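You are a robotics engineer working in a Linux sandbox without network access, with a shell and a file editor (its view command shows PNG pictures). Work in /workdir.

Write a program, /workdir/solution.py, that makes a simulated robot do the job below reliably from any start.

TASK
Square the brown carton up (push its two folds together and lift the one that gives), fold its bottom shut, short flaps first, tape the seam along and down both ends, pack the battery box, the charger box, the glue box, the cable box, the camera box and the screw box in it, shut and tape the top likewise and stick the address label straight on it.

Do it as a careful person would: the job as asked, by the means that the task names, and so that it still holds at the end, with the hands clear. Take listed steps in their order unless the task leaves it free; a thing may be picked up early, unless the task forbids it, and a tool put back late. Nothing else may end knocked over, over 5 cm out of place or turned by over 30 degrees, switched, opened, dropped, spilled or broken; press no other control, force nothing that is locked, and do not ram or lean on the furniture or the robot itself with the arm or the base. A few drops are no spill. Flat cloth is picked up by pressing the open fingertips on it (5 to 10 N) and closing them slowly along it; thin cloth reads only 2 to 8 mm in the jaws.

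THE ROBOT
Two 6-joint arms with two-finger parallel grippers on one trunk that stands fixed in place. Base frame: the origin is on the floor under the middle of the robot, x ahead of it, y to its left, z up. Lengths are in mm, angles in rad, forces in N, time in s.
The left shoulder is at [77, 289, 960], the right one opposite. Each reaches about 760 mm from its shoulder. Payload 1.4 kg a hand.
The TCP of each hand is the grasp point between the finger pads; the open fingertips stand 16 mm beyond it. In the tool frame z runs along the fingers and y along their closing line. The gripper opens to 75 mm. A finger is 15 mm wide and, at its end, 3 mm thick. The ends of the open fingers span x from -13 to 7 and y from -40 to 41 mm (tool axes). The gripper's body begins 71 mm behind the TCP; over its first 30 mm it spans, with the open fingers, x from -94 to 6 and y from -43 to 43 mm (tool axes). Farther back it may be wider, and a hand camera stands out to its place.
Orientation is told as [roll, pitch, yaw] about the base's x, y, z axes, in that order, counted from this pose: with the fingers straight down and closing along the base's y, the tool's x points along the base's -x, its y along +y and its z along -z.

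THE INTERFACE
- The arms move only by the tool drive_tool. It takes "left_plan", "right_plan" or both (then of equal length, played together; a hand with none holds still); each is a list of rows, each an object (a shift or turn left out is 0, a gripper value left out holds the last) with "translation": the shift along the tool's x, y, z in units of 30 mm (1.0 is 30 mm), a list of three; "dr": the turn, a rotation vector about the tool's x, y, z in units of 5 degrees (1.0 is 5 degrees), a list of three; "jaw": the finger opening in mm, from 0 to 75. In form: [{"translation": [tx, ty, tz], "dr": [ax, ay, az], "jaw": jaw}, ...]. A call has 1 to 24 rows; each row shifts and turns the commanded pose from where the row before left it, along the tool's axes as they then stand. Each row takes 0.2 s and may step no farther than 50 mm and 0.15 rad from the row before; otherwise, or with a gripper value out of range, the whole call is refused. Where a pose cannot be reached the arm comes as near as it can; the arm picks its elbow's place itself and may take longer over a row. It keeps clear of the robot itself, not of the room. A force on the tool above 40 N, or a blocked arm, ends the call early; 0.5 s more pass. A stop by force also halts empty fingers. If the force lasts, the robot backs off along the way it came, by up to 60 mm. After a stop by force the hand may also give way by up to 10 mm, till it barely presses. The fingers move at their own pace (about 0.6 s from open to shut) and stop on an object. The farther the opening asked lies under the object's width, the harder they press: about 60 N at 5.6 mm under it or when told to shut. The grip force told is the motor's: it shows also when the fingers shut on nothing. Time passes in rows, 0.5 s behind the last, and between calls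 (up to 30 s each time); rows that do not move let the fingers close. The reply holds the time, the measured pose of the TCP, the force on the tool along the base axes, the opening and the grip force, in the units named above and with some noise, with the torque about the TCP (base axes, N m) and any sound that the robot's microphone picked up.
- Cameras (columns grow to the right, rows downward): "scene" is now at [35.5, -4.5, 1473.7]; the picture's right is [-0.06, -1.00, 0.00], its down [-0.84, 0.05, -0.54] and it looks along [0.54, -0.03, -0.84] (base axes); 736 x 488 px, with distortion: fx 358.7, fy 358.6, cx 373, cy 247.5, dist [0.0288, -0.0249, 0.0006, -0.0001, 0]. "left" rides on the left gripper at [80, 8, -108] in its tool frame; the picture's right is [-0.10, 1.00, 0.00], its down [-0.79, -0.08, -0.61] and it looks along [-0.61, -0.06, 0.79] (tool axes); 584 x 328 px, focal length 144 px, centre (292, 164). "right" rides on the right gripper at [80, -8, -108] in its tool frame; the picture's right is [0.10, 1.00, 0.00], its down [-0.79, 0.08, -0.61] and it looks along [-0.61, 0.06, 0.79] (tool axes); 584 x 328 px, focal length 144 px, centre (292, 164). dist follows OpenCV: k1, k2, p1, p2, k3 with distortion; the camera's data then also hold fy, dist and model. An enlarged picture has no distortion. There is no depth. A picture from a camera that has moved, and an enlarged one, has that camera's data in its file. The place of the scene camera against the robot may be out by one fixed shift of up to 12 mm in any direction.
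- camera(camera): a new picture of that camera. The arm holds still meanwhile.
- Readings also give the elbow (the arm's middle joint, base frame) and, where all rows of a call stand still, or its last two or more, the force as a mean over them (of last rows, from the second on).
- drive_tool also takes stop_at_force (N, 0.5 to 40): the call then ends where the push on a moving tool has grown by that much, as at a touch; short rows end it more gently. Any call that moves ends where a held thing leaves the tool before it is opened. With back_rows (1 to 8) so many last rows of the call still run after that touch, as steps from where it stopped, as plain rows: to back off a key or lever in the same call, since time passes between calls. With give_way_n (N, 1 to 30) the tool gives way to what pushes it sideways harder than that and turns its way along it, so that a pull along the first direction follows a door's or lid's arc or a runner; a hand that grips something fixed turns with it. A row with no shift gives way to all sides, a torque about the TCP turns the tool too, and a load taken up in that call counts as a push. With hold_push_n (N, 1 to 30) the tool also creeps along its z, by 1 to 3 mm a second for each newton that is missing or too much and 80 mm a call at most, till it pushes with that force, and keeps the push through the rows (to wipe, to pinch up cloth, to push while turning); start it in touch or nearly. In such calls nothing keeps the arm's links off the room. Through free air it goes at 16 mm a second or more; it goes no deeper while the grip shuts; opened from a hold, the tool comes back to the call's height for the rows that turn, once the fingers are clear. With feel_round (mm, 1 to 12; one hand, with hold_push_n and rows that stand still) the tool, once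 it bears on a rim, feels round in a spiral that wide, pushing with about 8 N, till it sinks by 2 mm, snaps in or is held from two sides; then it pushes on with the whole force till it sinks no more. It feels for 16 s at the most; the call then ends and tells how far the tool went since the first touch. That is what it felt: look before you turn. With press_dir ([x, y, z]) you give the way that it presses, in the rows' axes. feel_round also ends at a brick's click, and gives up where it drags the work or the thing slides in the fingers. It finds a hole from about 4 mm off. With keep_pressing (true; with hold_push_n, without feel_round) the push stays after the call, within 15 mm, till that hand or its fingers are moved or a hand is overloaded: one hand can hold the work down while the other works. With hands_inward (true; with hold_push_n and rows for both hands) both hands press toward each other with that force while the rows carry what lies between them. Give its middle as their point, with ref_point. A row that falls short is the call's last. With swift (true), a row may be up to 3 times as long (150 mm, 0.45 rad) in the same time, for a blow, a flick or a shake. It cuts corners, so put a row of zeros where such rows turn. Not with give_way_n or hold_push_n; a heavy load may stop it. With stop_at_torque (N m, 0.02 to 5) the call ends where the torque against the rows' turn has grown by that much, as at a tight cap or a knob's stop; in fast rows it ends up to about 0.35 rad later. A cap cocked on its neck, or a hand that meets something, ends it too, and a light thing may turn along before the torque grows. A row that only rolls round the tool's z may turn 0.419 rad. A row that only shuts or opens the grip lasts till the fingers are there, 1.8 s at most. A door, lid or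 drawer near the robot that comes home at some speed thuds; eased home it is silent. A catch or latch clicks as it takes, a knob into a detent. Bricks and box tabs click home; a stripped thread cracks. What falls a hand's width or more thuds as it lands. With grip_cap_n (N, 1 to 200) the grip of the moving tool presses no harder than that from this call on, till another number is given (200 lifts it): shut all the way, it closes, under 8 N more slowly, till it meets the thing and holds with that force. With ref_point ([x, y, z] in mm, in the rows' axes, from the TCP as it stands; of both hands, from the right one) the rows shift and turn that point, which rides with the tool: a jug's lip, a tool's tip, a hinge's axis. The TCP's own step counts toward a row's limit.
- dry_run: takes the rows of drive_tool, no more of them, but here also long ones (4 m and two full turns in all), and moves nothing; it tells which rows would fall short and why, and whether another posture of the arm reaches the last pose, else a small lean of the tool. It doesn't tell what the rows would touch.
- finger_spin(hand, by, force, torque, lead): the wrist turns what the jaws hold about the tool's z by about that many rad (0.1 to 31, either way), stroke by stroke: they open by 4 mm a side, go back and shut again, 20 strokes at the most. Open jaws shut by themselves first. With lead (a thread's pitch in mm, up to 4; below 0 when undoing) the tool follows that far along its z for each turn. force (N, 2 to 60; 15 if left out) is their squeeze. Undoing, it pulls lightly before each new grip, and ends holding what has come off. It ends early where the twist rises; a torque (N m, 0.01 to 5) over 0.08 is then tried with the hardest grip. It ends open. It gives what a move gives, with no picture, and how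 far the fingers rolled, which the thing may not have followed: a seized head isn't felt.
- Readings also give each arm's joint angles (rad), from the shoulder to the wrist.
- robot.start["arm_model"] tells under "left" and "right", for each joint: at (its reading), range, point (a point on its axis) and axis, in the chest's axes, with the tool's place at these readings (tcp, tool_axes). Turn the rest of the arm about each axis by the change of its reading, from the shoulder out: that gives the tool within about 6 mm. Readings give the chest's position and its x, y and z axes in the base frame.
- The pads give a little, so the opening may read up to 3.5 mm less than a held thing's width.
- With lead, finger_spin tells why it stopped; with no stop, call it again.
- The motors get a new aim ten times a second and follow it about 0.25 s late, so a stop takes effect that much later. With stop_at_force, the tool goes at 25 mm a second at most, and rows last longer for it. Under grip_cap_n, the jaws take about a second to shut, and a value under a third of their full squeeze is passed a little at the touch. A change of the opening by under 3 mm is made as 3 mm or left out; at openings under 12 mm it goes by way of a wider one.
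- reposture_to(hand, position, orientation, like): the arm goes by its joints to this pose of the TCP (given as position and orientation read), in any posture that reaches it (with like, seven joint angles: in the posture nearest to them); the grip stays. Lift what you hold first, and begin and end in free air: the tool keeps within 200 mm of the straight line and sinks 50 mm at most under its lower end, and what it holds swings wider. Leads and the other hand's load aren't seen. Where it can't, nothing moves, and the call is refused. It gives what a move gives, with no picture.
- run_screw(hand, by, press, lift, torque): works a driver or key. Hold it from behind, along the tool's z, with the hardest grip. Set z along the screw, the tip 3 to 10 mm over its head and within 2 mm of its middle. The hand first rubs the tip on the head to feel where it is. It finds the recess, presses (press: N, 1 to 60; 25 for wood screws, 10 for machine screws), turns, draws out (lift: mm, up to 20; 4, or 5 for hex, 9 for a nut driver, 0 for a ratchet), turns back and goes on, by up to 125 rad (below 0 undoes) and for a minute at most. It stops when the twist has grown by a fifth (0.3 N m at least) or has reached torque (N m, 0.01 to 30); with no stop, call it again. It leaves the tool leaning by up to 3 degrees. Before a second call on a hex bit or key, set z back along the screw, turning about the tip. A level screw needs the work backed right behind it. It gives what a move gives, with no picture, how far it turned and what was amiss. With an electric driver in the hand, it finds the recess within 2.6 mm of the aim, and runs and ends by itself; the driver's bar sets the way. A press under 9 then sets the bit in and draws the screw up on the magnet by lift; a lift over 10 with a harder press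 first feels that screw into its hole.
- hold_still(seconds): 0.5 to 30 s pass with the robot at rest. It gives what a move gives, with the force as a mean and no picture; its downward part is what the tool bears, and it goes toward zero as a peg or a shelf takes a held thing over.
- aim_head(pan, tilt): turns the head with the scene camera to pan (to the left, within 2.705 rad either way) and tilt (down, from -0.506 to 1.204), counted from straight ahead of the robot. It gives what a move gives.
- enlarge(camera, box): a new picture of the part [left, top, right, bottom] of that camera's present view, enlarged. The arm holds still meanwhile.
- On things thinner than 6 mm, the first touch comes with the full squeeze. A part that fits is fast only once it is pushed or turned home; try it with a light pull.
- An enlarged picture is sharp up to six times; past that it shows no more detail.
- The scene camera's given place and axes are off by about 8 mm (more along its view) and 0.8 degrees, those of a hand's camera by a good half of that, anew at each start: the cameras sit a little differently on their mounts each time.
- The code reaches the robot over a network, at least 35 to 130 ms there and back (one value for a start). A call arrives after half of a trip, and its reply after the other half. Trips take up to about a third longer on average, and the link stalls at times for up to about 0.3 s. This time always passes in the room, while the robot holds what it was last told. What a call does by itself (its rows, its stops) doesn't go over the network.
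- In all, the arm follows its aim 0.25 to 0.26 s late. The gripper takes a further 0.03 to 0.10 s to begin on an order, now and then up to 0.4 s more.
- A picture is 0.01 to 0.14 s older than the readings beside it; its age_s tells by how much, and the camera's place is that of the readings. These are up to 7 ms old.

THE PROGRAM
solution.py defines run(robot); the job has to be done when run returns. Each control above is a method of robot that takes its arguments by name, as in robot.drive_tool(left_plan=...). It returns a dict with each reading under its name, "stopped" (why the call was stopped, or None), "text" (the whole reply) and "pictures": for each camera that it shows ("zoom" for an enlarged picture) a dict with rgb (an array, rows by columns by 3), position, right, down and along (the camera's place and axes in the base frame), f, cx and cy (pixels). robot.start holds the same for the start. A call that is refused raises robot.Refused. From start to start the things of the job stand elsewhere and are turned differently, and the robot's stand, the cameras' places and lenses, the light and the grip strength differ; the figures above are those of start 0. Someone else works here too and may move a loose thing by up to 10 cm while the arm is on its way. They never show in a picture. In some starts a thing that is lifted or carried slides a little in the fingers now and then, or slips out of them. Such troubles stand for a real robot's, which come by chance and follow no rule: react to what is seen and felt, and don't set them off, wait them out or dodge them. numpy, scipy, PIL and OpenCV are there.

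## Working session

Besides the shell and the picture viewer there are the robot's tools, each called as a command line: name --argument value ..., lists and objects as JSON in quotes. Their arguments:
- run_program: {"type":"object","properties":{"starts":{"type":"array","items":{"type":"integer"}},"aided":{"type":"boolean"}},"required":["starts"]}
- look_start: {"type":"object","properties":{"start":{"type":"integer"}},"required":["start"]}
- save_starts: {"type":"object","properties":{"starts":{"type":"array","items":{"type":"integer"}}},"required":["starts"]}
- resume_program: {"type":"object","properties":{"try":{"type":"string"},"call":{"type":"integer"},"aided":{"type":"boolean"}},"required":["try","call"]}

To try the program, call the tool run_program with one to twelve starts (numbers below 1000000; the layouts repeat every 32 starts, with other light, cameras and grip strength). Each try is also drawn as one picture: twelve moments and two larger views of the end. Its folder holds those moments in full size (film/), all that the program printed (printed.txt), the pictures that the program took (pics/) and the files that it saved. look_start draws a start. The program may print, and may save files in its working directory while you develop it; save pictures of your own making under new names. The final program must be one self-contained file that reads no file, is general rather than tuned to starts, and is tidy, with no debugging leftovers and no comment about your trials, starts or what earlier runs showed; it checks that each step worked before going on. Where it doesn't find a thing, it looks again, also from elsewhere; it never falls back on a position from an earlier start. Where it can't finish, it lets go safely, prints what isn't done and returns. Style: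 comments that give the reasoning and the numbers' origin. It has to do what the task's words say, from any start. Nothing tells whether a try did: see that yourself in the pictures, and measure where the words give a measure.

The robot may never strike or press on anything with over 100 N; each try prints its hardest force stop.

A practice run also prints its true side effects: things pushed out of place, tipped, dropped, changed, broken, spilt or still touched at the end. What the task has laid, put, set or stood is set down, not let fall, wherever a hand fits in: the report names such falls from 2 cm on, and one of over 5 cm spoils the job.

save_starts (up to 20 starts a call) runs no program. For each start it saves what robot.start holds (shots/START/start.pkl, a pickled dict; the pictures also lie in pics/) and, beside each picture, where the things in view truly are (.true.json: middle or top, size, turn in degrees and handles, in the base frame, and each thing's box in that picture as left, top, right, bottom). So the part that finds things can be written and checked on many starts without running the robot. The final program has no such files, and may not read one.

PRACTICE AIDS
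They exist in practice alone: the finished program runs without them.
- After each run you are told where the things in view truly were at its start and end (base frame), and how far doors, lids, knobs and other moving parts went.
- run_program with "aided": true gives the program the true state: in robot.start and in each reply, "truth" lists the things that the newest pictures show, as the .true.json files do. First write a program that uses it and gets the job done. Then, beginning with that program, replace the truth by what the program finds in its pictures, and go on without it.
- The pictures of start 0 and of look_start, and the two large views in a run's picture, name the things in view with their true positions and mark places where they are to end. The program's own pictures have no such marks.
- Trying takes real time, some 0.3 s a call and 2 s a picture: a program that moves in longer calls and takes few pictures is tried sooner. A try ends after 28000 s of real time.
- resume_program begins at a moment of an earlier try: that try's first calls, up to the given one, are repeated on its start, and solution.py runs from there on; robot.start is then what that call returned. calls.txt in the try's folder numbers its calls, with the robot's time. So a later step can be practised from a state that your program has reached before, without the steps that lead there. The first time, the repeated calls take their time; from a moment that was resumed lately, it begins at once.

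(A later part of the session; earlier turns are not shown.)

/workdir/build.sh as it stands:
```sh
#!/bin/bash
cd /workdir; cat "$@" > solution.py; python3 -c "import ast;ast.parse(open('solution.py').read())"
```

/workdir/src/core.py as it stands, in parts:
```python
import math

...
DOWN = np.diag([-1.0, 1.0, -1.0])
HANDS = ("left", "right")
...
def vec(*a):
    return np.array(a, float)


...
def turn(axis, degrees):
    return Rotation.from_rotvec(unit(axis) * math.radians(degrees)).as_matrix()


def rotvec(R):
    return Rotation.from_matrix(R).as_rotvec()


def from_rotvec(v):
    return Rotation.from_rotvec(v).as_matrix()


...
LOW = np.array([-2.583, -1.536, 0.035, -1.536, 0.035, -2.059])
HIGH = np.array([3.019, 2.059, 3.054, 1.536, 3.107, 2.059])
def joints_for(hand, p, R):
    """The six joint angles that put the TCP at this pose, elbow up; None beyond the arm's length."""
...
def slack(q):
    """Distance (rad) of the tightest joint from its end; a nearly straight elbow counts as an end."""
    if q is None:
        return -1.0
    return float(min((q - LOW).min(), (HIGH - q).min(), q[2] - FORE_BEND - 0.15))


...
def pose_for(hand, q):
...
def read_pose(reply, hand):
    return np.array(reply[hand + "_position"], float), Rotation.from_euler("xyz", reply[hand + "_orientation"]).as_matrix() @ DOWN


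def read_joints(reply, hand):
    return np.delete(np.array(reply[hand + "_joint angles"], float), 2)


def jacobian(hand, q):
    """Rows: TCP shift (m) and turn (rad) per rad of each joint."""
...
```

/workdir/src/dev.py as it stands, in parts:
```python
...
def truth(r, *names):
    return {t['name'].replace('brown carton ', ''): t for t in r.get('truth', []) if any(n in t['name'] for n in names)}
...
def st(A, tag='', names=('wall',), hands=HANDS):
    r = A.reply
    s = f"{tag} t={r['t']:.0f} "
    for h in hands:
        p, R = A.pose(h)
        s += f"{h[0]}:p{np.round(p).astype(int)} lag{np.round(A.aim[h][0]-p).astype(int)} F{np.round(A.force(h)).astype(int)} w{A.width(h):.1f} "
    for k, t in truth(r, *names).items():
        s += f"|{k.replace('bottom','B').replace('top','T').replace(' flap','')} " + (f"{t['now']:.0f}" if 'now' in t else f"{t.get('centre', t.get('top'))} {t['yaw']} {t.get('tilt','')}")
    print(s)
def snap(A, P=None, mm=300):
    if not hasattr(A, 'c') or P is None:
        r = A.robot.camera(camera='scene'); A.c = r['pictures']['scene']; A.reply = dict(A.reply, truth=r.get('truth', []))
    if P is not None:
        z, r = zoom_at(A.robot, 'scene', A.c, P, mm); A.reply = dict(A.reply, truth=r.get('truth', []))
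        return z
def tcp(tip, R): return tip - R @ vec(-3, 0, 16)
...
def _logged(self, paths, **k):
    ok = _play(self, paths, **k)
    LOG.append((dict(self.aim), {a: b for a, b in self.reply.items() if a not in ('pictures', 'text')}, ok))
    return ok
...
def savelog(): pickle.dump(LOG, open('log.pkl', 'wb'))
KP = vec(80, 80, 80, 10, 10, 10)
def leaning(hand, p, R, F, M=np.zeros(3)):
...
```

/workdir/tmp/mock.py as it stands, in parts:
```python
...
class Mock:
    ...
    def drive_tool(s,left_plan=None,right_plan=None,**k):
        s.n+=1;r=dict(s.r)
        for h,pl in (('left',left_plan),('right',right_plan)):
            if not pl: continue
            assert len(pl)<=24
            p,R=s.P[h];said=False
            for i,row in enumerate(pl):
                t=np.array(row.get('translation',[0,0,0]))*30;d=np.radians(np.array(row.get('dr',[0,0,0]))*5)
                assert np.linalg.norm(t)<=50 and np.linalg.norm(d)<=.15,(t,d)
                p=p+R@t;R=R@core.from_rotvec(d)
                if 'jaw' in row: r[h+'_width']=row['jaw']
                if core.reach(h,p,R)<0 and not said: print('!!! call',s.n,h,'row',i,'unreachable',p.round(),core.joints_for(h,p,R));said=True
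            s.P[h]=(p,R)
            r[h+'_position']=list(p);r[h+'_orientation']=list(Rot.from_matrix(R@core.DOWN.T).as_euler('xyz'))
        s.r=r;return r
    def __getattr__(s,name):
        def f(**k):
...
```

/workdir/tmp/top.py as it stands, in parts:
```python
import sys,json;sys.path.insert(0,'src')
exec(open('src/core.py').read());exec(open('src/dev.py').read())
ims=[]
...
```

```bash
cd /workdir
sed -i 's/^import math$/import math\nimport re/' src/core.py
cat > src/bot.py <<'E'


class Failed(Exception):
    """A step could not be done; the text says which."""


def blend(a, b, t):
    return a[0] + (b[0] - a[0]) * t, a[1] @ from_rotvec(rotvec(a[1].T @ b[1]) * t)


def apart(a, b):
    """Distance (mm) and angle (degrees) between two poses."""
    return float(np.linalg.norm(a[0] - b[0])), math.degrees(np.linalg.norm(rotvec(a[1].T @ b[1])))


# Each joint is a spring (N m per rad) with dry friction (the lag in rad at which it starts to move).
STIFFNESS = vec(80, 80, 80, 10, 10, 10)
STICTION = vec(5, 11, 8, 8, 7, 6) / 1000


class Arm:
    """One arm's wanted pose, and the command that makes the soft joints arrive there."""

    def __init__(self, hand, reply):
        self.hand = hand
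        self.push = np.zeros(3)
        self.load = (0.0, np.zeros(3))
        self.restart(reply)

    def restart(self, reply):
        self.goal = self.sent = read_pose(reply, self.hand)
        self.q = read_joints(reply, self.hand)
        self.drag, self.trim, self.push = np.zeros(6), np.zeros(6), np.zeros(3)

    def command(self, pose, push):
        q = joints_for(self.hand, *pose)
        if q is None:
            raise Failed(f"the {self.hand} hand cannot reach {np.round(pose[0])}")
        self.drag = np.clip(self.drag + (q - self.q) / 0.008, -1, 1)
        self.goal, self.q, self.push = pose, q, push
        lead = self.drag * STICTION + self.trim
        weight, centre = self.load
        if weight or push.any():
            wrench = np.r_[push + weight * Z, np.cross(pose[1] @ centre / 1000, weight * Z)]
            lead = lead + jacobian(self.hand, q).T @ wrench / STIFFNESS
        return pose_for(self.hand, np.clip(q + lead, LOW + 0.004, HIGH - 0.004))


class Arms:
    """Both arms, driven through absolute poses (position, orientation matrix) in the base frame."""

    def __init__(self, robot):
        self.robot = robot
        self.reply = robot.start
        self.arm = {h: Arm(h, robot.start) for h in HANDS}

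    def pose(self, hand):
        return read_pose(self.reply, hand)

    def goal(self, hand):
        return self.arm[hand].goal

    def width(self, hand):
        return float(self.reply[hand + "_width"])

    def lag(self, hand):
        return self.goal(hand)[0] - self.pose(hand)[0]

    def force(self, hand):
        """Force (N) that the hand puts on the world, from how far its springs are wound up."""
        arm, q = self.arm[hand], read_joints(self.reply, hand)
        torque = (joints_for(hand, *arm.sent) - q - arm.drag * STICTION - arm.trim) * STIFFNESS
        J = jacobian(hand, q)[:3].T
        w = 1 / (STICTION * STIFFNESS + 0.1)
        return np.linalg.lstsq(J * w[:, None], torque * w, rcond=None)[0] - arm.load[0] * Z

    def play(self, paths, jaw=None, push=None, **options):
        """One pose a row for each hand; the push (N) ramps to the given one. False if cut short."""
        count = len(next(iter(paths.values())))
        sent, source = {h: [] for h in paths}, []
        ramps = {h: (self.arm[h].push, np.array((push or {}).get(h, self.arm[h].push), float)) for h in paths}
        for i in range(count):
            a = {h: sent[h][-1] if sent[h] else self.arm[h].sent for h in paths}
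            b = {h: self.arm[h].command(paths[h][i], f0 + (f1 - f0) * (i + 1) / count) for h, (f0, f1) in ramps.items()}
            n = max(1, *(math.ceil(max(d / 48, t / 8.4)) for d, t in (apart(a[h], b[h]) for h in paths)))
            source += [i] * n
            for h in paths:
                sent[h] += [blend(a[h], b[h], (k + 1) / n) for k in range(n)]
        for first in range(0, len(source), 24):
            plans, before = {}, {h: self.arm[h].sent for h in paths}
            for hand in paths:
                p, R = before[hand]
                rows = []
                for p1, R1 in sent[hand][first:first + 24]:
                    rows.append({"translation": (R.T @ (p1 - p) / 30).tolist(),
                                 "dr": (np.degrees(rotvec(R.T @ R1)) / 5).tolist()})
                    p, R = p1, R1
                if jaw and hand in jaw:
                    rows[0]["jaw"] = float(jaw[hand])
                plans[hand + "_plan"] = rows
                self.arm[hand].sent = (p, R)
            self.reply = self.robot.drive_tool(**plans, **options)
            short = {h: str(v) for h in paths for k, v in self.reply.items() if k.startswith(h) and "out of reach" in k}
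            if self.reply["stopped"]:
                print("   cut short:", self.reply["stopped"])
                for hand in paths:
                    self.arm[hand].restart(self.reply)
                return False
            if short:
                print("   cut short:", short)
                row = first + min(int(re.search(r"row (\d+)", text)[1]) for text in short.values()) - 1
                for hand in paths:
                    arm, last = self.arm[hand], sent[hand][row]
                    earlier = sent[hand][row - 1] if row > first else before[hand]
                    missed = re.search(r"short by ([\d.]+) mm", short.get(hand, ""))
                    back = min(1.0, float(missed[1]) / max(apart(earlier, last)[0], 1e-3)) if missed else 0.0
                    arm.restart(self.reply)
                    arm.sent = blend(last, earlier, back)
                return False
        return True

    def follow(self, ways, step=30.0, swing=7.0, rows=1, **options):
        """Go straight from pose to pose, at most step mm and swing degrees a row; hands keep in step."""
        paths = {h: [] for h in ways}
        last = {h: self.goal(h) for h in ways}
        for i in range(len(next(iter(ways.values())))):
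            n = max(rows, *(math.ceil(max(d / step, t / swing) - 1e-6) for d, t in (apart(last[h], w[i]) for h, w in ways.items())))
            for h, w in ways.items():
                paths[h] += [blend(last[h], w[i], (k + 1) / n) for k in range(n)]
                last[h] = w[i]
        return self.play(paths, **options)

    def line(self, hand, p, R=None, jaw=None, push=None, **options):
        R = self.goal(hand)[1] if R is None else R
        return self.follow({hand: [(np.array(p, float), R)]}, jaw=None if jaw is None else {hand: jaw},
                           push=None if push is None else {hand: push}, **options)

    def shift(self, hand, by, **options):
        return self.line(hand, self.goal(hand)[0] + by, **options)

    def swing_to(self, goals, **options):
        """Free move with the joints turning evenly, so that no joint meets its end on the way."""
        ends = {h: joints_for(h, *goal) for h, goal in goals.items()}
        for hand, q in ends.items():
            if slack(q) < 0:
                raise Failed(f"the {hand} hand cannot reach {np.round(goals[hand][0])}")
            self.arm[hand].trim = np.zeros(6)
        n = 1
        while True:
            paths = {h: [pose_for(h, self.arm[h].q + (q - self.arm[h].q) * k / n) for k in range(n + 1)] for h, q in ends.items()}
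            if all(d < 38 and t < 7.2 for path in paths.values() for d, t in map(apart, path, path[1:])):
                return self.play({h: path[1:] for h, path in paths.items()}, **options)
            n += 1

    def settle(self, *hands, within=1.2, tries=3):
        """In free air: lead each joint on by what it still lacks."""
        for _ in range(tries):
            off = [h for h in hands if np.any(np.array(apart(self.pose(h), self.goal(h))) > (within, max(0.6, within / 2)))]
            if not off:
                return
            for hand in off:
                arm = self.arm[hand]
                lack = arm.q - read_joints(self.reply, hand)
                lack[np.abs(lack) < (0.0015, 0.0015, 0.0015, 0.003, 0.003, 0.005)] = 0
                back = lack * arm.drag < 0
                arm.trim = arm.trim + np.where(back, lack / 2, lack)
                arm.drag = np.where(lack != 0, np.sign(lack) * np.where(back, 0.6, 1), arm.drag)
            self.play({h: [self.goal(h)] for h in off})

    def grip(self, hand, jaw, **options):
        self.play({hand: [self.goal(hand)]}, jaw={hand: jaw}, **options)
        return self.width(hand)
E
python3 - <<'E'
s=open('src/dev.py').read()
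s=s[:s.index('KP = vec')]
s=s.replace("lag{np.round(A.aim[h][0]-p).astype(int)} F{np.round(A.force(h)).astype(int)}","lag{np.round(A.lag(h)).astype(int)} F{np.round(A.force(h),0).astype(int)}")
s=s.replace("LOG.append((dict(self.aim),","LOG.append(({h:self.arm[h].sent for h in HANDS},")
s+='''
def frame(A):
    t=truth(A.reply,'inside')['inside'];K=turn(Z,t['yaw']+90)
    o=np.array(t['top'])+K@vec(45,0,0);o[2]=0
    return o,K
def tipz(A,h): p,R=A.pose(h); return (p+R@vec(-3,0,16))[2]
'''
open('src/dev.py','w').write(s)
E
cat > tmp/e3.py <<'E'
def run(robot):
    A=Arms(robot)
    C=vec(490,-150,800)
    RL=turn(Y,-12)@turn(X,-30)@turn(Z,-90)@DOWN; RR=turn(Y,-20)@turn(X,25)@DOWN
    A.swing_to({'left':(vec(400,100,900),DOWN),'right':(tcp(vec(490,-415,830),RR),RR)},jaw={'left':0,'right':0})
    snap(A,C,350)
    o,K=frame(A);P=lambda y,z,x=0:o+K@vec(x,y,z)
    # poke test
    RP=turn(Y,-20)@turn(X,-30)@DOWN
    A.follow({'left':[(tcp(P(135,790),RP),RP),(tcp(P(135,752),RP),RP)],'right':[(tcp(P(-305,790),RR),RR),(tcp(P(-305,752),RR),RR)]})
    A.settle(*HANDS);st(A,'settled')
    A.follow({'left':[(tcp(P(135,738),RP),RP)],'right':[(tcp(P(-305,738),RR),RR)]},push={'left':-3*Z,'right':-3*Z},step=3);st(A,'table')
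    zl,zr=tipz(A,'left'),tipz(A,'right');print(zl,zr)
    opened=False
    for hl,hr in [(0,8),(1.5,6.5),(0,9.5),(0,5),(3,8)]:
        o,K=frame(A)
        A.follow({'left':[(tcp(P(130,zl+hl),RP),RP)],'right':[(tcp(P(-302,zr+hr),RR),RR)]},push={'left':0*Z,'right':0*Z},rows=5)
        A.settle(*HANDS,within=0.7);print('combo',hl,hr,tipz(A,'left')-zl,tipz(A,'right')-zr)
        A.follow({'left':[(tcp(P(121,zl+hl),RP),RP)],'right':[(tcp(P(-291,zr+hr),RR),RR)]},step=3)
        for F in (8,16,24):
            ok=A.follow({h:[A.goal(h)] for h in HANDS},push={'left':-F*Y,'right':F*Y+F*.015*Z},rows=5)
            opened=truth(A.reply,'back wall')['back wall']['now']<177.5
            if F==24 or opened or not ok: st(A,F,('wall','inside'));print(tipz(A,'left')-zl,tipz(A,'right')-zr)
            if opened or not ok: break
        if opened: break
    snap(A,C,350)
    savelog()
E
./build.sh src/core.py src/bot.py src/dev.py tmp/e3.py; python3 tmp/mock.py 25 2>&1| grep -E '!!|Error|Failed'
```

```text
!!! call 6 left row 7 unreachable [227. 123. 502.] [ 0.18  1.96  2.   -1.55  0.59  0.21]
!!! call 7 left row 0 unreachable [188. 131. 497.] [ 0.14  2.05  2.   -1.55  0.5   0.16]
!!! call 7 right row 0 unreachable [  60. -652.  490.] [-2.06  1.99  1.27  0.04  0.06 -2.62]
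!!! call 10 right row 0 unreachable [-244. -686.  637.] [-2.58  2.04  0.97 -1.54  0.04 -2.06]
!!! call 11 right row 0 unreachable [-285. -712.  709.] [-2.58  2.03  0.69 -1.56  0.04 -2.05]
!!! call 12 right row 0 unreachable [-308. -727.  791.] [-2.58  2.    0.47 -1.6   0.04 -2.06]
!!! call 13 right row 0 unreachable [-313. -730.  843.] [-2.58  1.98  0.32 -1.61  0.04 -2.06]
!!! call 14 right row 0 unreachable [-313. -730.  831.] [-2.58  2.02  0.28 -1.57  0.04 -2.05]
!!! call 15 right row 0 unreachable [-313. -730.  827.] [-2.58  2.03  0.26 -1.55  0.04 -2.05]
!!! call 16 right row 0 unreachable [-313. -730.  822.] [-2.58  2.05  0.25 -1.54  0.04 -2.05]
!!! call 17 right row 0 unreachable [-313. -730.  826.] [-2.58  2.04  0.26 -1.55  0.04 -2.05]
!!! call 18 right row 0 unreachable [-312. -729.  864.] [-2.58  1.9   0.41 -1.7   0.04 -2.05]
!!! call 19 right row 0 unreachable [-311. -728.  879.] [-2.58  1.86  0.44 -1.74  0.04 -2.05]
!!! call 20 right row 0 unreachable [-311. -728.  879.] [-2.58  1.86  0.44 -1.74  0.04 -2.05]
!!! call 21 right row 0 unreachable [-311. -728.  879.] [-2.58  1.86  0.44 -1.74  0.04 -2.05]
!!! call 22 right row 0 unreachable [-311. -728.  879.] [-2.58  1.86  0.44 -1.74  0.04 -2.05]
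!!! call 23 right row 0 unreachable [-311. -728.  879.] [-2.58  1.86  0.44 -1.74  0.04 -2.05]
!!! call 24 right row 0 unreachable [-311. -728.  879.] [-2.58  1.86  0.44 -1.74  0.04 -2.05]
!!! call 25 right row 0 unreachable [-311. -728.  879.] [-2.58  1.86  0.44 -1.74  0.04 -2.05]
!!! call 26 right row 0 unreachable [-311. -728.  879.] [-2.58  1.86  0.44 -1.74  0.04 -2.05]
!!! call 27 right row 0 unreachable [-311. -728.  879.] [-2.58  1.86  0.44 -1.74  0.04 -2.05]
!!! call 28 right row 0 unreachable [-311. -728.  879.] [-2.58  1.86  0.44 -1.74  0.04 -2.05]
!!! call 29 right row 0 unreachable [-311. -728.  879.] [-2.58  1.86  0.44 -1.74  0.04 -2.05]
!!! call 30 right row 0 unreachable [-311. -728.  879.] [-2.58  1.86  0.44 -1.74  0.04 -2.05]
!!! call 31 right row 0 unreachable [-311. -728.  879.] [-2.58  1.86  0.44 -1.74  0.04 -2.05]
!!! call 32 right row 0 unreachable [-311. -728.  879.] [-2.58  1.86  0.44 -1.74  0.04 -2.05]
!!! call 33 right row 0 unreachable [-311. -728.  879.] [-2.58  1.86  0.44 -1.74  0.04 -2.05]
!!! call 34 right row 0 unreachable [-311. -728.  879.] [-2.58  1.86  0.44 -1.74  0.04 -2.05]
!!! call 35 right row 0 unreachable [-311. -728.  879.] [-2.58  1.86  0.44 -1.74  0.04 -2.05]
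!!! call 36 right row 0 unreachable [-311. -728.  879.] [-2.58  1.86  0.44 -1.74  0.04 -2.05]
!!! call 37 right row 0 unreachable [-311. -728.  879.] [-2.58  1.86  0.44 -1.74  0.04 -2.05]
!!! call 38 right row 0 unreachable [-311. -728.  879.] [-2.58  1.86  0.44 -1.74  0.04 -2.05]
!!! call 39 right row 0 unreachable [-311. -728.  879.] [-2.58  1.86  0.44 -1.74  0.04 -2.05]
!!! call 40 right row 0 unreachable [-311. -728.  879.] [-2.58  1.86  0.44 -1.74  0.04 -2.05]
!!! call 41 right row 0 unreachable [-311. -728.  879.] [-2.58  1.86  0.44 -1.74  0.04 -2.05]
!!! call 42 right row 0 unreachable [-311. -728.  879.] [-2.58  1.86  0.44 -1.74  0.04 -2.05]
!!! call 43 left row 0 unreachable [313. 813. 721.] [-1.4   1.99  0.63 -1.54  0.04 -1.39]
!!! call 43 right row 0 unreachable [-311. -728.  879.] [-2.58  1.86  0.44 -1.74  0.04 -2.05]
!!! call 44 left row 0 unreachable [255. 847. 759.] [-1.52  1.97  0.56 -1.56  0.04 -1.49]
!!! call 44 right row 0 unreachable [-311. -728.  879.] [-2.58  1.86  0.44 -1.74  0.04 -2.05]
!!! call 45 left row 0 unreachable [229. 860. 779.] [-1.56  2.05  0.33 -1.53  0.04 -1.49]
!!! call 45 right row 0 unreachable [-311. -728.  879.] [-2.58  1.86  0.44 -1.74  0.04 -2.05]
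!!! call 46 left row 0 unreachable [245. 857. 784.] [-1.53  2.05  0.31 -1.53  0.04 -1.46]
!!! call 46 right row 0 unreachable [-311. -728.  879.] [-2.58  1.86  0.44 -1.74  0.04 -2.05]
!!! call 47 left row 0 unreachable [269. 850. 789.] [-1.49  2.05  0.29 -1.53  0.04 -1.43]
!!! call 47 right row 0 unreachable [-311. -728.  879.] [-2.58  1.86  0.44 -1.74  0.04 -2.05]
!!! call 48 left row 0 unreachable [292. 842. 793.] [-1.45  2.05  0.27 -1.53  0.04 -1.4 ]
!!! call 48 right row 0 unreachable [-311. -728.  879.] [-2.58  1.86  0.44 -1.74  0.04 -2.05]
```

```bash
cd /workdir; python3 - <<'E'
s=open('tmp/mock.py').read()
s=s.replace("            s.P[h]=(p,R)\n","            s.P[h]=(p,R)\n            q=core.joints_for(h,p,R)\n            if q is not None: r[h+'_joint angles']=list(np.insert(q,2,0))\n")
open('tmp/mock.py','w').write(s)
s=open('src/bot.py').read()
s=s.replace("arm.trim = arm.trim + np.where(back, lack / 2, lack)","arm.trim = np.clip(arm.trim + np.where(back, lack / 2, lack), -TRIM_LIMIT, TRIM_LIMIT)")
s=s.replace("STICTION = vec(5, 11, 8, 8, 7, 6) / 1000\n","STICTION = vec(5, 11, 8, 8, 7, 6) / 1000\nTRIM_LIMIT = vec(25, 35, 35, 70, 70, 70) / 1000\n")
open('src/bot.py','w').write(s)
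E
cat > chk.sh <<'E'
#!/bin/bash
# chk.sh start file : build dev program and mock it
cd /workdir; n=$1; shift; ./build.sh src/core.py src/bot.py src/dev.py "$@"; python3 tmp/mock.py $n 2>&1| grep -E '!!|Error|Failed|line [0-9]+, in run' | head -8
E
chmod +x chk.sh; ./chk.sh 25 tmp/e3.py
```

```text
(no output)
```

run_program --starts '[25]' --aided true

```text
start 25: the program ran to its end; ended at 62 s after 49 calls; force stops 0; side effects: order carton is still touched; order carton back is still touched; order carton left is still touched; picture: runs/014_start25/film.png
truly, at the start (base frame, mm): battery box middle [387.0, 116.0, 749.0], turned -144.0 degrees; brown carton inside top [445.0, -105.0, 828.0], turned -90.0 degrees; charger box middle [601.0, 267.0, 757.0], turned 140.0 degrees; glue box middle [444.0, 211.0, 753.0], turned -178.0 degrees; cable box middle [515.0, 85.0, 752.0], turned -2.0 degrees; camera box middle [432.0, 336.0, 751.0], turned -15.0 degrees; screw box middle [550.0, 158.0, 750.0], turned -67.0 degrees; address label middle [665.0, 150.0, 815.0], turned -90.0 degrees; brown carton left bottom flap middle [400.0, -70.0, 749.0], turned to 0.0 degrees (shut 90.0, open 0.0); brown carton front bottom flap middle [396.0, -105.0, 742.0], turned to 0.0 degrees (shut 90.0, open 0.0); brown carton left wall middle [490.0, -70.0, 749.0], turned to 2.0 degrees (shut 90.0, open 0.0); brown carton back bottom flap middle [396.0, -275.0, 752.0], turned to 0.0 degrees (shut 90.0, open 0.0); brown carton back wall middle [490.0, -275.0, 752.0], turned to 178.0 degrees (shut 90.0, open 0.0); brown carton left top flap middle [580.0, -70.0, 749.0], turned to 0.0 degrees (shut 90.0, open 0.0); brown carton front top flap middle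 [584.0, -105.0, 742.0], turned to 0.0 degrees (shut 90.0, open 0.0); brown carton back top flap middle [584.0, -275.0, 752.0], turned to 0.0 degrees (shut 90.0, open 0.0)
truly, at the end (base frame, mm): brown carton middle [482.0, -93.0, 742.0], turned -91.0 degrees; battery box middle [387.0, 116.0, 749.0], turned -144.0 degrees; brown carton inside top [437.0, -93.0, 829.0], turned -91.0 degrees; charger box middle [601.0, 267.0, 757.0], turned 140.0 degrees; glue box middle [444.0, 211.0, 753.0], turned -178.0 degrees; cable box middle [516.0, 87.0, 752.0], turned -3.0 degrees; camera box middle [432.0, 336.0, 751.0], turned -15.0 degrees; screw box middle [550.0, 158.0, 750.0], turned -67.0 degrees; address label middle [665.0, 150.0, 815.0], turned -90.0 degrees; brown carton left wall middle [482.0, -58.0, 749.0], turned to 2.2 degrees (shut 90.0, open 0.0); brown carton right wall middle [479.0, -299.0, 745.0], turned to 2.2 degrees (shut 90.0, open 0.0); brown carton left bottom flap middle [392.0, -57.0, 749.0], turned to 0.0 degrees (shut 90.0, open 0.0); brown carton right bottom flap middle [389.0, -297.0, 745.0], turned to -0.0 degrees (shut 90.0, open 0.0); brown carton back wall middle [480.0, -263.0, 752.0], turned to 177.8 degrees (shut 90.0, open 0.0); brown carton left top flap middle [572.0, -59.0, 749.0], turned to 0.0 degrees (shut 90.0, open 0.0); brown carton front bottom flap middle [388.0, -92.0, 742.0], turned to 0.0 degrees (shut 90.0, open 0.0)
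truly, parts that move: brown carton left bottom flap turns from 90 (shut) to 0 (open) degrees: 0 at the start, 0 to 0 on the way, 0 at the end; brown carton front bottom flap turns from 90 (shut) to 0 (open) degrees: 0 at the start, 0 to 0 on the way, 0 at the end; brown carton left wall turns from 90 (shut) to 0 (open) degrees: 2 at the start, 2 to 2.3 on the way, 2.2 at the end; brown carton back bottom flap turns from 90 (shut) to 0 (open) degrees: 0 at the start, 0 to 0.1 on the way, 0.1 at the end; brown carton back wall turns from 90 (shut) to 0 (open) degrees: 178 at the start, 177.7 to 178 on the way, 177.8 at the end; brown carton left top flap turns from 90 (shut) to 0 (open) degrees: 0 at the start, 0 to 0 on the way, 0 at the end; brown carton front top flap turns from 90 (shut) to 0 (open) degrees: 0 at the start, 0 to 0.1 on the way, 0.1 at the end; brown carton back top flap turns from 90 (shut) to 0 (open) degrees: 0 at the start, 0 to 0 on the way, 0 at the end
settled t=8 l:p[482  38 763] lag[1 0 1] F[0 0 0] w0.0 r:p[ 482 -416  764] lag[0 0 0] F[0 0 0] w0.0 |left wall 2|back wall 178
table t=10 l:p[481  38 761] lag[  1   0 -11] F[ 2 -2 -7] w0.0 r:p[ 481 -416  756] lag[ 1  0 -5] F[ 1  0 -5] w0.0 |left wall 2|back wall 178
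748.8533719314856 743.2684565976786
combo 0 8 1.6546590648247275 8.354076805591603
24 t=20 l:p[489  10 768] lag[-6 14 -7] F[ -2 -20   2] w0.0 r:p[ 481 -390  766] lag[  1 -13  -2] F[-1 22  1] w0.0 |inside [444.0, -99.0, 828.0] -90.0 |left wall 2|back wall 178
7.807597644154043 10.629258785549837
combo 1.5 6.5 2.0624441768559336 3.481109026503532
24 t=30 l:p[475  22 766] lag[ 6  8 -4] F[  1 -23   0] w0.0 r:p[ 472 -379  759] lag[  9 -18   4] F[ 0 21  3] w0.0 |inside [438.0, -89.0, 829.0] -90.0 |left wall 2|back wall 178
5.057401951885481 2.980948899137047
combo 0 9.5 0.6578398379015198 10.920796625804883
24 t=41 l:p[457 -61 812] lag[ 19 101 -51] F[-3  2  6] w0.0 r:p[ 439 -270  800] lag[  37 -117  -35] F[-1 -1  1] w0.0 |inside [436.0, -124.0, 828.0] -90.0 |left wall 2|back wall 178
54.93025695132985 47.0366356638267
combo 0 5 1.6926519301501912 3.874427792051847
24 t=51 l:p[474   0 766] lag[-1  4 -5] F[  1 -24  -1] w0.0 r:p[ 467 -400  759] lag[  6 -22   2] F[-1 20  2] w0.0 |inside [438.0, -108.0, 829.0] -90.0 |left wall 2|back wall 178
5.354659064824773 3.518769411104813
combo 3 8 1.786787233905443 10.147130551764917
24 t=62 l:p[471  16 766] lag[ 5  5 -2] F[  0 -23   1] w0.0 r:p[ 468 -384  768] lag[  7 -21  -5] F[ 0 21  0] w0.0 |inside [437.0, -93.0, 829.0] -91.0 |left wall 2|back wall 178
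5.1245294341040335 12.797908201655673
```

```bash
cd /workdir
cat > tmp/e3.py <<'E'
def run(robot):
    A=Arms(robot)
    C=vec(490,-150,800)
    RL=turn(Y,-12)@turn(X,-25)@turn(Z,-90)@DOWN; RR=turn(Y,-15)@turn(X,28)@DOWN
    tl=lambda p:p-RL@vec(3,0,16)
    A.swing_to({'left':(vec(400,100,900),DOWN),'right':(tcp(vec(490,-415,830),RR),RR)},jaw={'left':0,'right':0})
    snap(A,C,350)
    o,K=frame(A);P=lambda y,z,x=0:o+K@vec(x,y,z)
    A.swing_to({'left':(tl(P(-15,800,-160)),RL)})
    A.follow({'left':[(tl(P(-15,760,-160)),RL)],'right':[(tcp(P(-310,760),RR),RR)]})
    A.settle(*HANDS)
    A.follow({'left':[(tl(P(-15,738,-160)),RL)],'right':[(tcp(P(-310,738),RR),RR)]},step=4);st(A,'table')
    zl=(A.pose('left')[0]+RL@vec(3,0,16))[2];zr=tipz(A,'right');print(zl,zr)
    A.line('left',tl(P(-15,zl+6,-160)));A.settle('left')
    A.line('left',tl(P(-15,zl+6,-122)),step=4);st(A,'in',('wall','inside'))
    A.line('left',tl(P(-15,zl+2,-121)),push=vec(1,0,-14),rows=5);st(A,'press',('wall','inside'));print((A.pose('left')[0]+RL@vec(3,0,16))[2]-zl)
    o,K=frame(A)
    A.line('right',tcp(P(-310,zr),RR),RR,step=10)
    A.line('right',tcp(P(-290,zr),RR),RR,push=2*Y,step=4);st(A,'in',('wall','inside'))
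    def at(th):
        t=math.radians(th)
        fold=P(-120-172*math.cos(t),zr+4+172*math.sin(t))
        tip=fold+RR[:,2]*min(8+th/3,25)
        A.line('right',tcp(tip,RR),RR,push=vec(0,2.5 if th<30 else 1,1.5*math.cos(t)),step=6);st(A,th,('wall','inside'))
    for th in [5,10,15,20,30,40,50,60,70,80,90]: at(th)
    snap(A,C,350)
    def release():
        A.shift('right',vec(0,-120,0),push=0*Z,step=5);st(A,'rel',('wall','inside'))
        for i in range(2):
            A.reply=robot.hold_still(seconds=3);st(A,'wait',('wall','inside'))
    release()
    snap(A,C,350)
    savelog()
E
./chk.sh 25 tmp/e3.py
```

```text
(no output)
```

run_program --starts '[25]' --aided true

```text
start 25: the program ran to its end; ended at 50 s after 33 calls; force stops 0; side effects: none; picture: runs/015_start25/film.png
truly, at the start (base frame, mm): battery box middle [387.0, 116.0, 749.0], turned -144.0 degrees; brown carton inside top [445.0, -105.0, 828.0], turned -90.0 degrees; charger box middle [601.0, 267.0, 757.0], turned 140.0 degrees; glue box middle [444.0, 211.0, 753.0], turned -178.0 degrees; cable box middle [515.0, 85.0, 752.0], turned -2.0 degrees; camera box middle [432.0, 336.0, 751.0], turned -15.0 degrees; screw box middle [550.0, 158.0, 750.0], turned -67.0 degrees; address label middle [665.0, 150.0, 815.0], turned -90.0 degrees; brown carton left bottom flap middle [400.0, -70.0, 749.0], turned to 0.0 degrees (shut 90.0, open 0.0); brown carton front bottom flap middle [396.0, -105.0, 742.0], turned to 0.0 degrees (shut 90.0, open 0.0); brown carton left wall middle [490.0, -70.0, 749.0], turned to 2.0 degrees (shut 90.0, open 0.0); brown carton back bottom flap middle [396.0, -275.0, 752.0], turned to 0.0 degrees (shut 90.0, open 0.0); brown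 carton back wall middle [490.0, -275.0, 752.0], turned to 178.0 degrees (shut 90.0, open 0.0); brown carton left top flap middle [580.0, -70.0, 749.0], turned to 0.0 degrees (shut 90.0, open 0.0); brown carton front top flap middle [584.0, -105.0, 742.0], turned to 0.0 degrees (shut 90.0, open 0.0); brown carton back top flap middle [584.0, -275.0, 752.0], turned to 0.0 degrees (shut 90.0, open 0.0)
truly, at the end (base frame, mm): battery box middle [387.0, 116.0, 749.0], turned -144.0 degrees; brown carton inside top [464.0, -94.0, 829.0], turned -92.0 degrees; charger box middle [601.0, 267.0, 757.0], turned 140.0 degrees; glue box middle [444.0, 211.0, 753.0], turned -178.0 degrees; cable box middle [515.0, 85.0, 752.0], turned -2.0 degrees; camera box middle [432.0, 336.0, 751.0], turned -15.0 degrees; screw box middle [550.0, 158.0, 750.0], turned -67.0 degrees; address label middle [665.0, 150.0, 815.0], turned -90.0 degrees; brown carton front bottom flap middle [415.0, -93.0, 742.0], turned to -0.1 degrees (shut 90.0, open 0.0); brown carton left bottom flap middle [420.0, -58.0, 748.0], turned to 0.4 degrees (shut 90.0, open 0.0); brown carton left wall middle [510.0, -61.0, 749.0], turned to 2.0 degrees (shut 90.0, open 0.0); brown carton back bottom flap middle [409.0, -262.0, 752.0], turned to 0.3 degrees (shut 90.0, open 0.0); brown carton back wall middle [502.0, -266.0, 752.0], turned to 178.0 degrees (shut 90.0, open 0.0); brown carton back top flap middle [596.0, -269.0, 751.0], turned to 0.1 degrees (shut 90.0, open 0.0); brown carton left top flap middle [600.0, -64.0, 749.0], turned to -0.0 degrees (shut 90.0, open 0.0); brown carton front top flap middle [602.0, -99.0, 742.0], turned to 0.4 degrees (shut 90.0, open 0.0)
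truly, parts that move: brown carton left bottom flap turns from 90 (shut) to 0 (open) degrees: 0 at the start, 0 to 1.1 on the way, 0.4 at the end; brown carton front bottom flap turns from 90 (shut) to 0 (open) degrees: 0 at the start, -0.3 to 0 on the way, -0.1 at the end; brown carton left wall turns from 90 (shut) to 0 (open) degrees: 2 at the start, 2 to 13.9 on the way, 2 at the end; brown carton back bottom flap turns from 90 (shut) to 0 (open) degrees: 0 at the start, 0 to 0.3 on the way, 0.3 at the end; brown carton back wall turns from 90 (shut) to 0 (open) degrees: 178 at the start, 166.1 to 178 on the way, 178 at the end; brown carton left top flap turns from 90 (shut) to 0 (open) degrees: 0 at the start, 0 to 0 on the way, -0 at the end; brown carton front top flap turns from 90 (shut) to 0 (open) degrees: 0 at the start, 0 to 0.4 on the way, 0.4 at the end; brown carton back top flap turns from 90 (shut) to 0 (open) degrees: 0 at the start, 0 to 0.1 on the way, 0.1 at the end
 |inside [460.0, -104.0, 828.0] -94.0 |back wall 178|left wall 2
5 t=23 l:p[ 358 -110  766] lag[ 7 -6  3] F[  2  -1 -15] w0.0 r:p[ 481 -404  765] lag[0 3 2] F[0 3 1] w0.0 |inside [460.0, -103.0, 829.0] -94.0 |back wall 176|left wall 4
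10 t=24 l:p[ 358 -110  766] lag[ 7 -6  3] F[  2  -1 -15] w0.0 r:p[ 481 -402  777] lag[-1  4  3] F[0 3 1] w0.0 |inside [460.0, -103.0, 829.0] -94.0 |back wall 172|left wall 8
15 t=25 l:p[ 359 -110  766] lag[ 7 -6  3] F[  2  -1 -15] w0.0 r:p[ 482 -399  790] lag[-1  5  4] F[0 4 1] w0.0 |inside [460.0, -103.0, 829.0] -94.0 |back wall 167|left wall 13
20 t=26 l:p[ 359 -110  766] lag[ 7 -6  2] F[  2  -1 -15] w0.0 r:p[ 485 -396  797] lag[-3  8 10] F[0 4 2] w0.0 |inside [460.0, -102.0, 831.0] -93.0 |back wall 166|left wall 14
30 t=28 l:p[ 358 -108  764] lag[ 8 -8  5] F[  2  -1 -14] w0.0 r:p[ 483 -371  829] lag[ 0 -4  2] F[0 0 1] w0.0 |inside [464.0, -94.0, 829.0] -92.0 |back wall 178|left wall 2
40 t=30 l:p[ 358 -108  764] lag[ 8 -8  5] F[  2  -1 -14] w0.0 r:p[ 488 -353  854] lag[-3 -3 -2] F[0 1 0] w0.0 |inside [464.0, -94.0, 829.0] -92.0 |back wall 178|left wall 2
50 t=31 l:p[ 358 -108  764] lag[ 8 -8  5] F[  2  -1 -14] w0.0 r:p[ 490 -328  873] lag[-2 -5 -2] F[0 0 0] w0.0 |inside [464.0, -94.0, 829.0] -92.0 |back wall 178|left wall 2
60 t=33 l:p[ 358 -108  764] lag[ 8 -8  5] F[  2  -1 -14] w0.0 r:p[ 490 -304  888] lag[ 0 -5  0] F[0 0 0] w0.0 |inside [464.0, -94.0, 829.0] -92.0 |back wall 178|left wall 2
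70 t=34 l:p[ 358 -108  764] lag[ 8 -8  5] F[  2  -1 -14] w0.0 r:p[ 490 -275  898] lag[ 1 -6  2] F[0 0 0] w0.0 |inside [464.0, -94.0, 829.0] -92.0 |back wall 178|left wall 2
80 t=36 l:p[ 358 -108  764] lag[ 8 -8  5] F[  2  -1 -14] w0.0 r:p[ 493 -247  906] lag[ 1 -6  2] F[0 0 0] w0.0 |inside [464.0, -94.0, 829.0] -92.0 |left wall 2|back wall 178
90 t=38 l:p[ 358 -108  764] lag[ 8 -8  5] F[  2  -1 -14] w0.0 r:p[ 495 -217  909] lag[ 1 -5  2] F[0 0 0] w0.0 |inside [464.0, -94.0, 829.0] -92.0 |left wall 2|back wall 178
rel t=43 l:p[ 358 -108  764] lag[ 8 -8  5] F[  2  -1 -14] w0.0 r:p[ 496 -344  911] lag[ 0  2 -1] F[ 0  1 -1] w0.0 |inside [464.0, -94.0, 829.0] -92.0 |left wall 2|back wall 178
wait t=47 l:p[ 358 -108  764] lag[ 8 -8  5] F[  2  -1 -14] w0.0 r:p[ 496 -345  911] lag[ 0  2 -1] F[ 0  1 -1] w0.0 |inside [464.0, -94.0, 829.0] -92.0 |left wall 2|back wall 178
wait t=50 l:p[ 358 -108  764] lag[ 8 -8  5] F[  2  -1 -14] w0.0 r:p[ 496 -345  911] lag[0 2 0] F[ 0  1 -1] w0.0 |inside [464.0, -94.0, 829.0] -92.0 |left wall 2|back wall 178
```

```bash
cd /workdir; ls; ls runs tmp
```

```text
build.sh
chk.sh
pics
runs
shots
solution.py
src
start0
tmp
runs:
002_start1
004_start12
005_start12
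006_start12
007_start12
008_start26
009_start26
010_start26
011_start26
012_start26
013_start25
014_start25
015_start25

tmp:
e1.py
e2.py
e3.py
e4.py
fr.py
gunpics.pkl
kin0.py
log.pkl
m0.png
map.py
mock.py
mont.py
rect.py
stats.py
t.png
t1.py
tile.py
top.py
```

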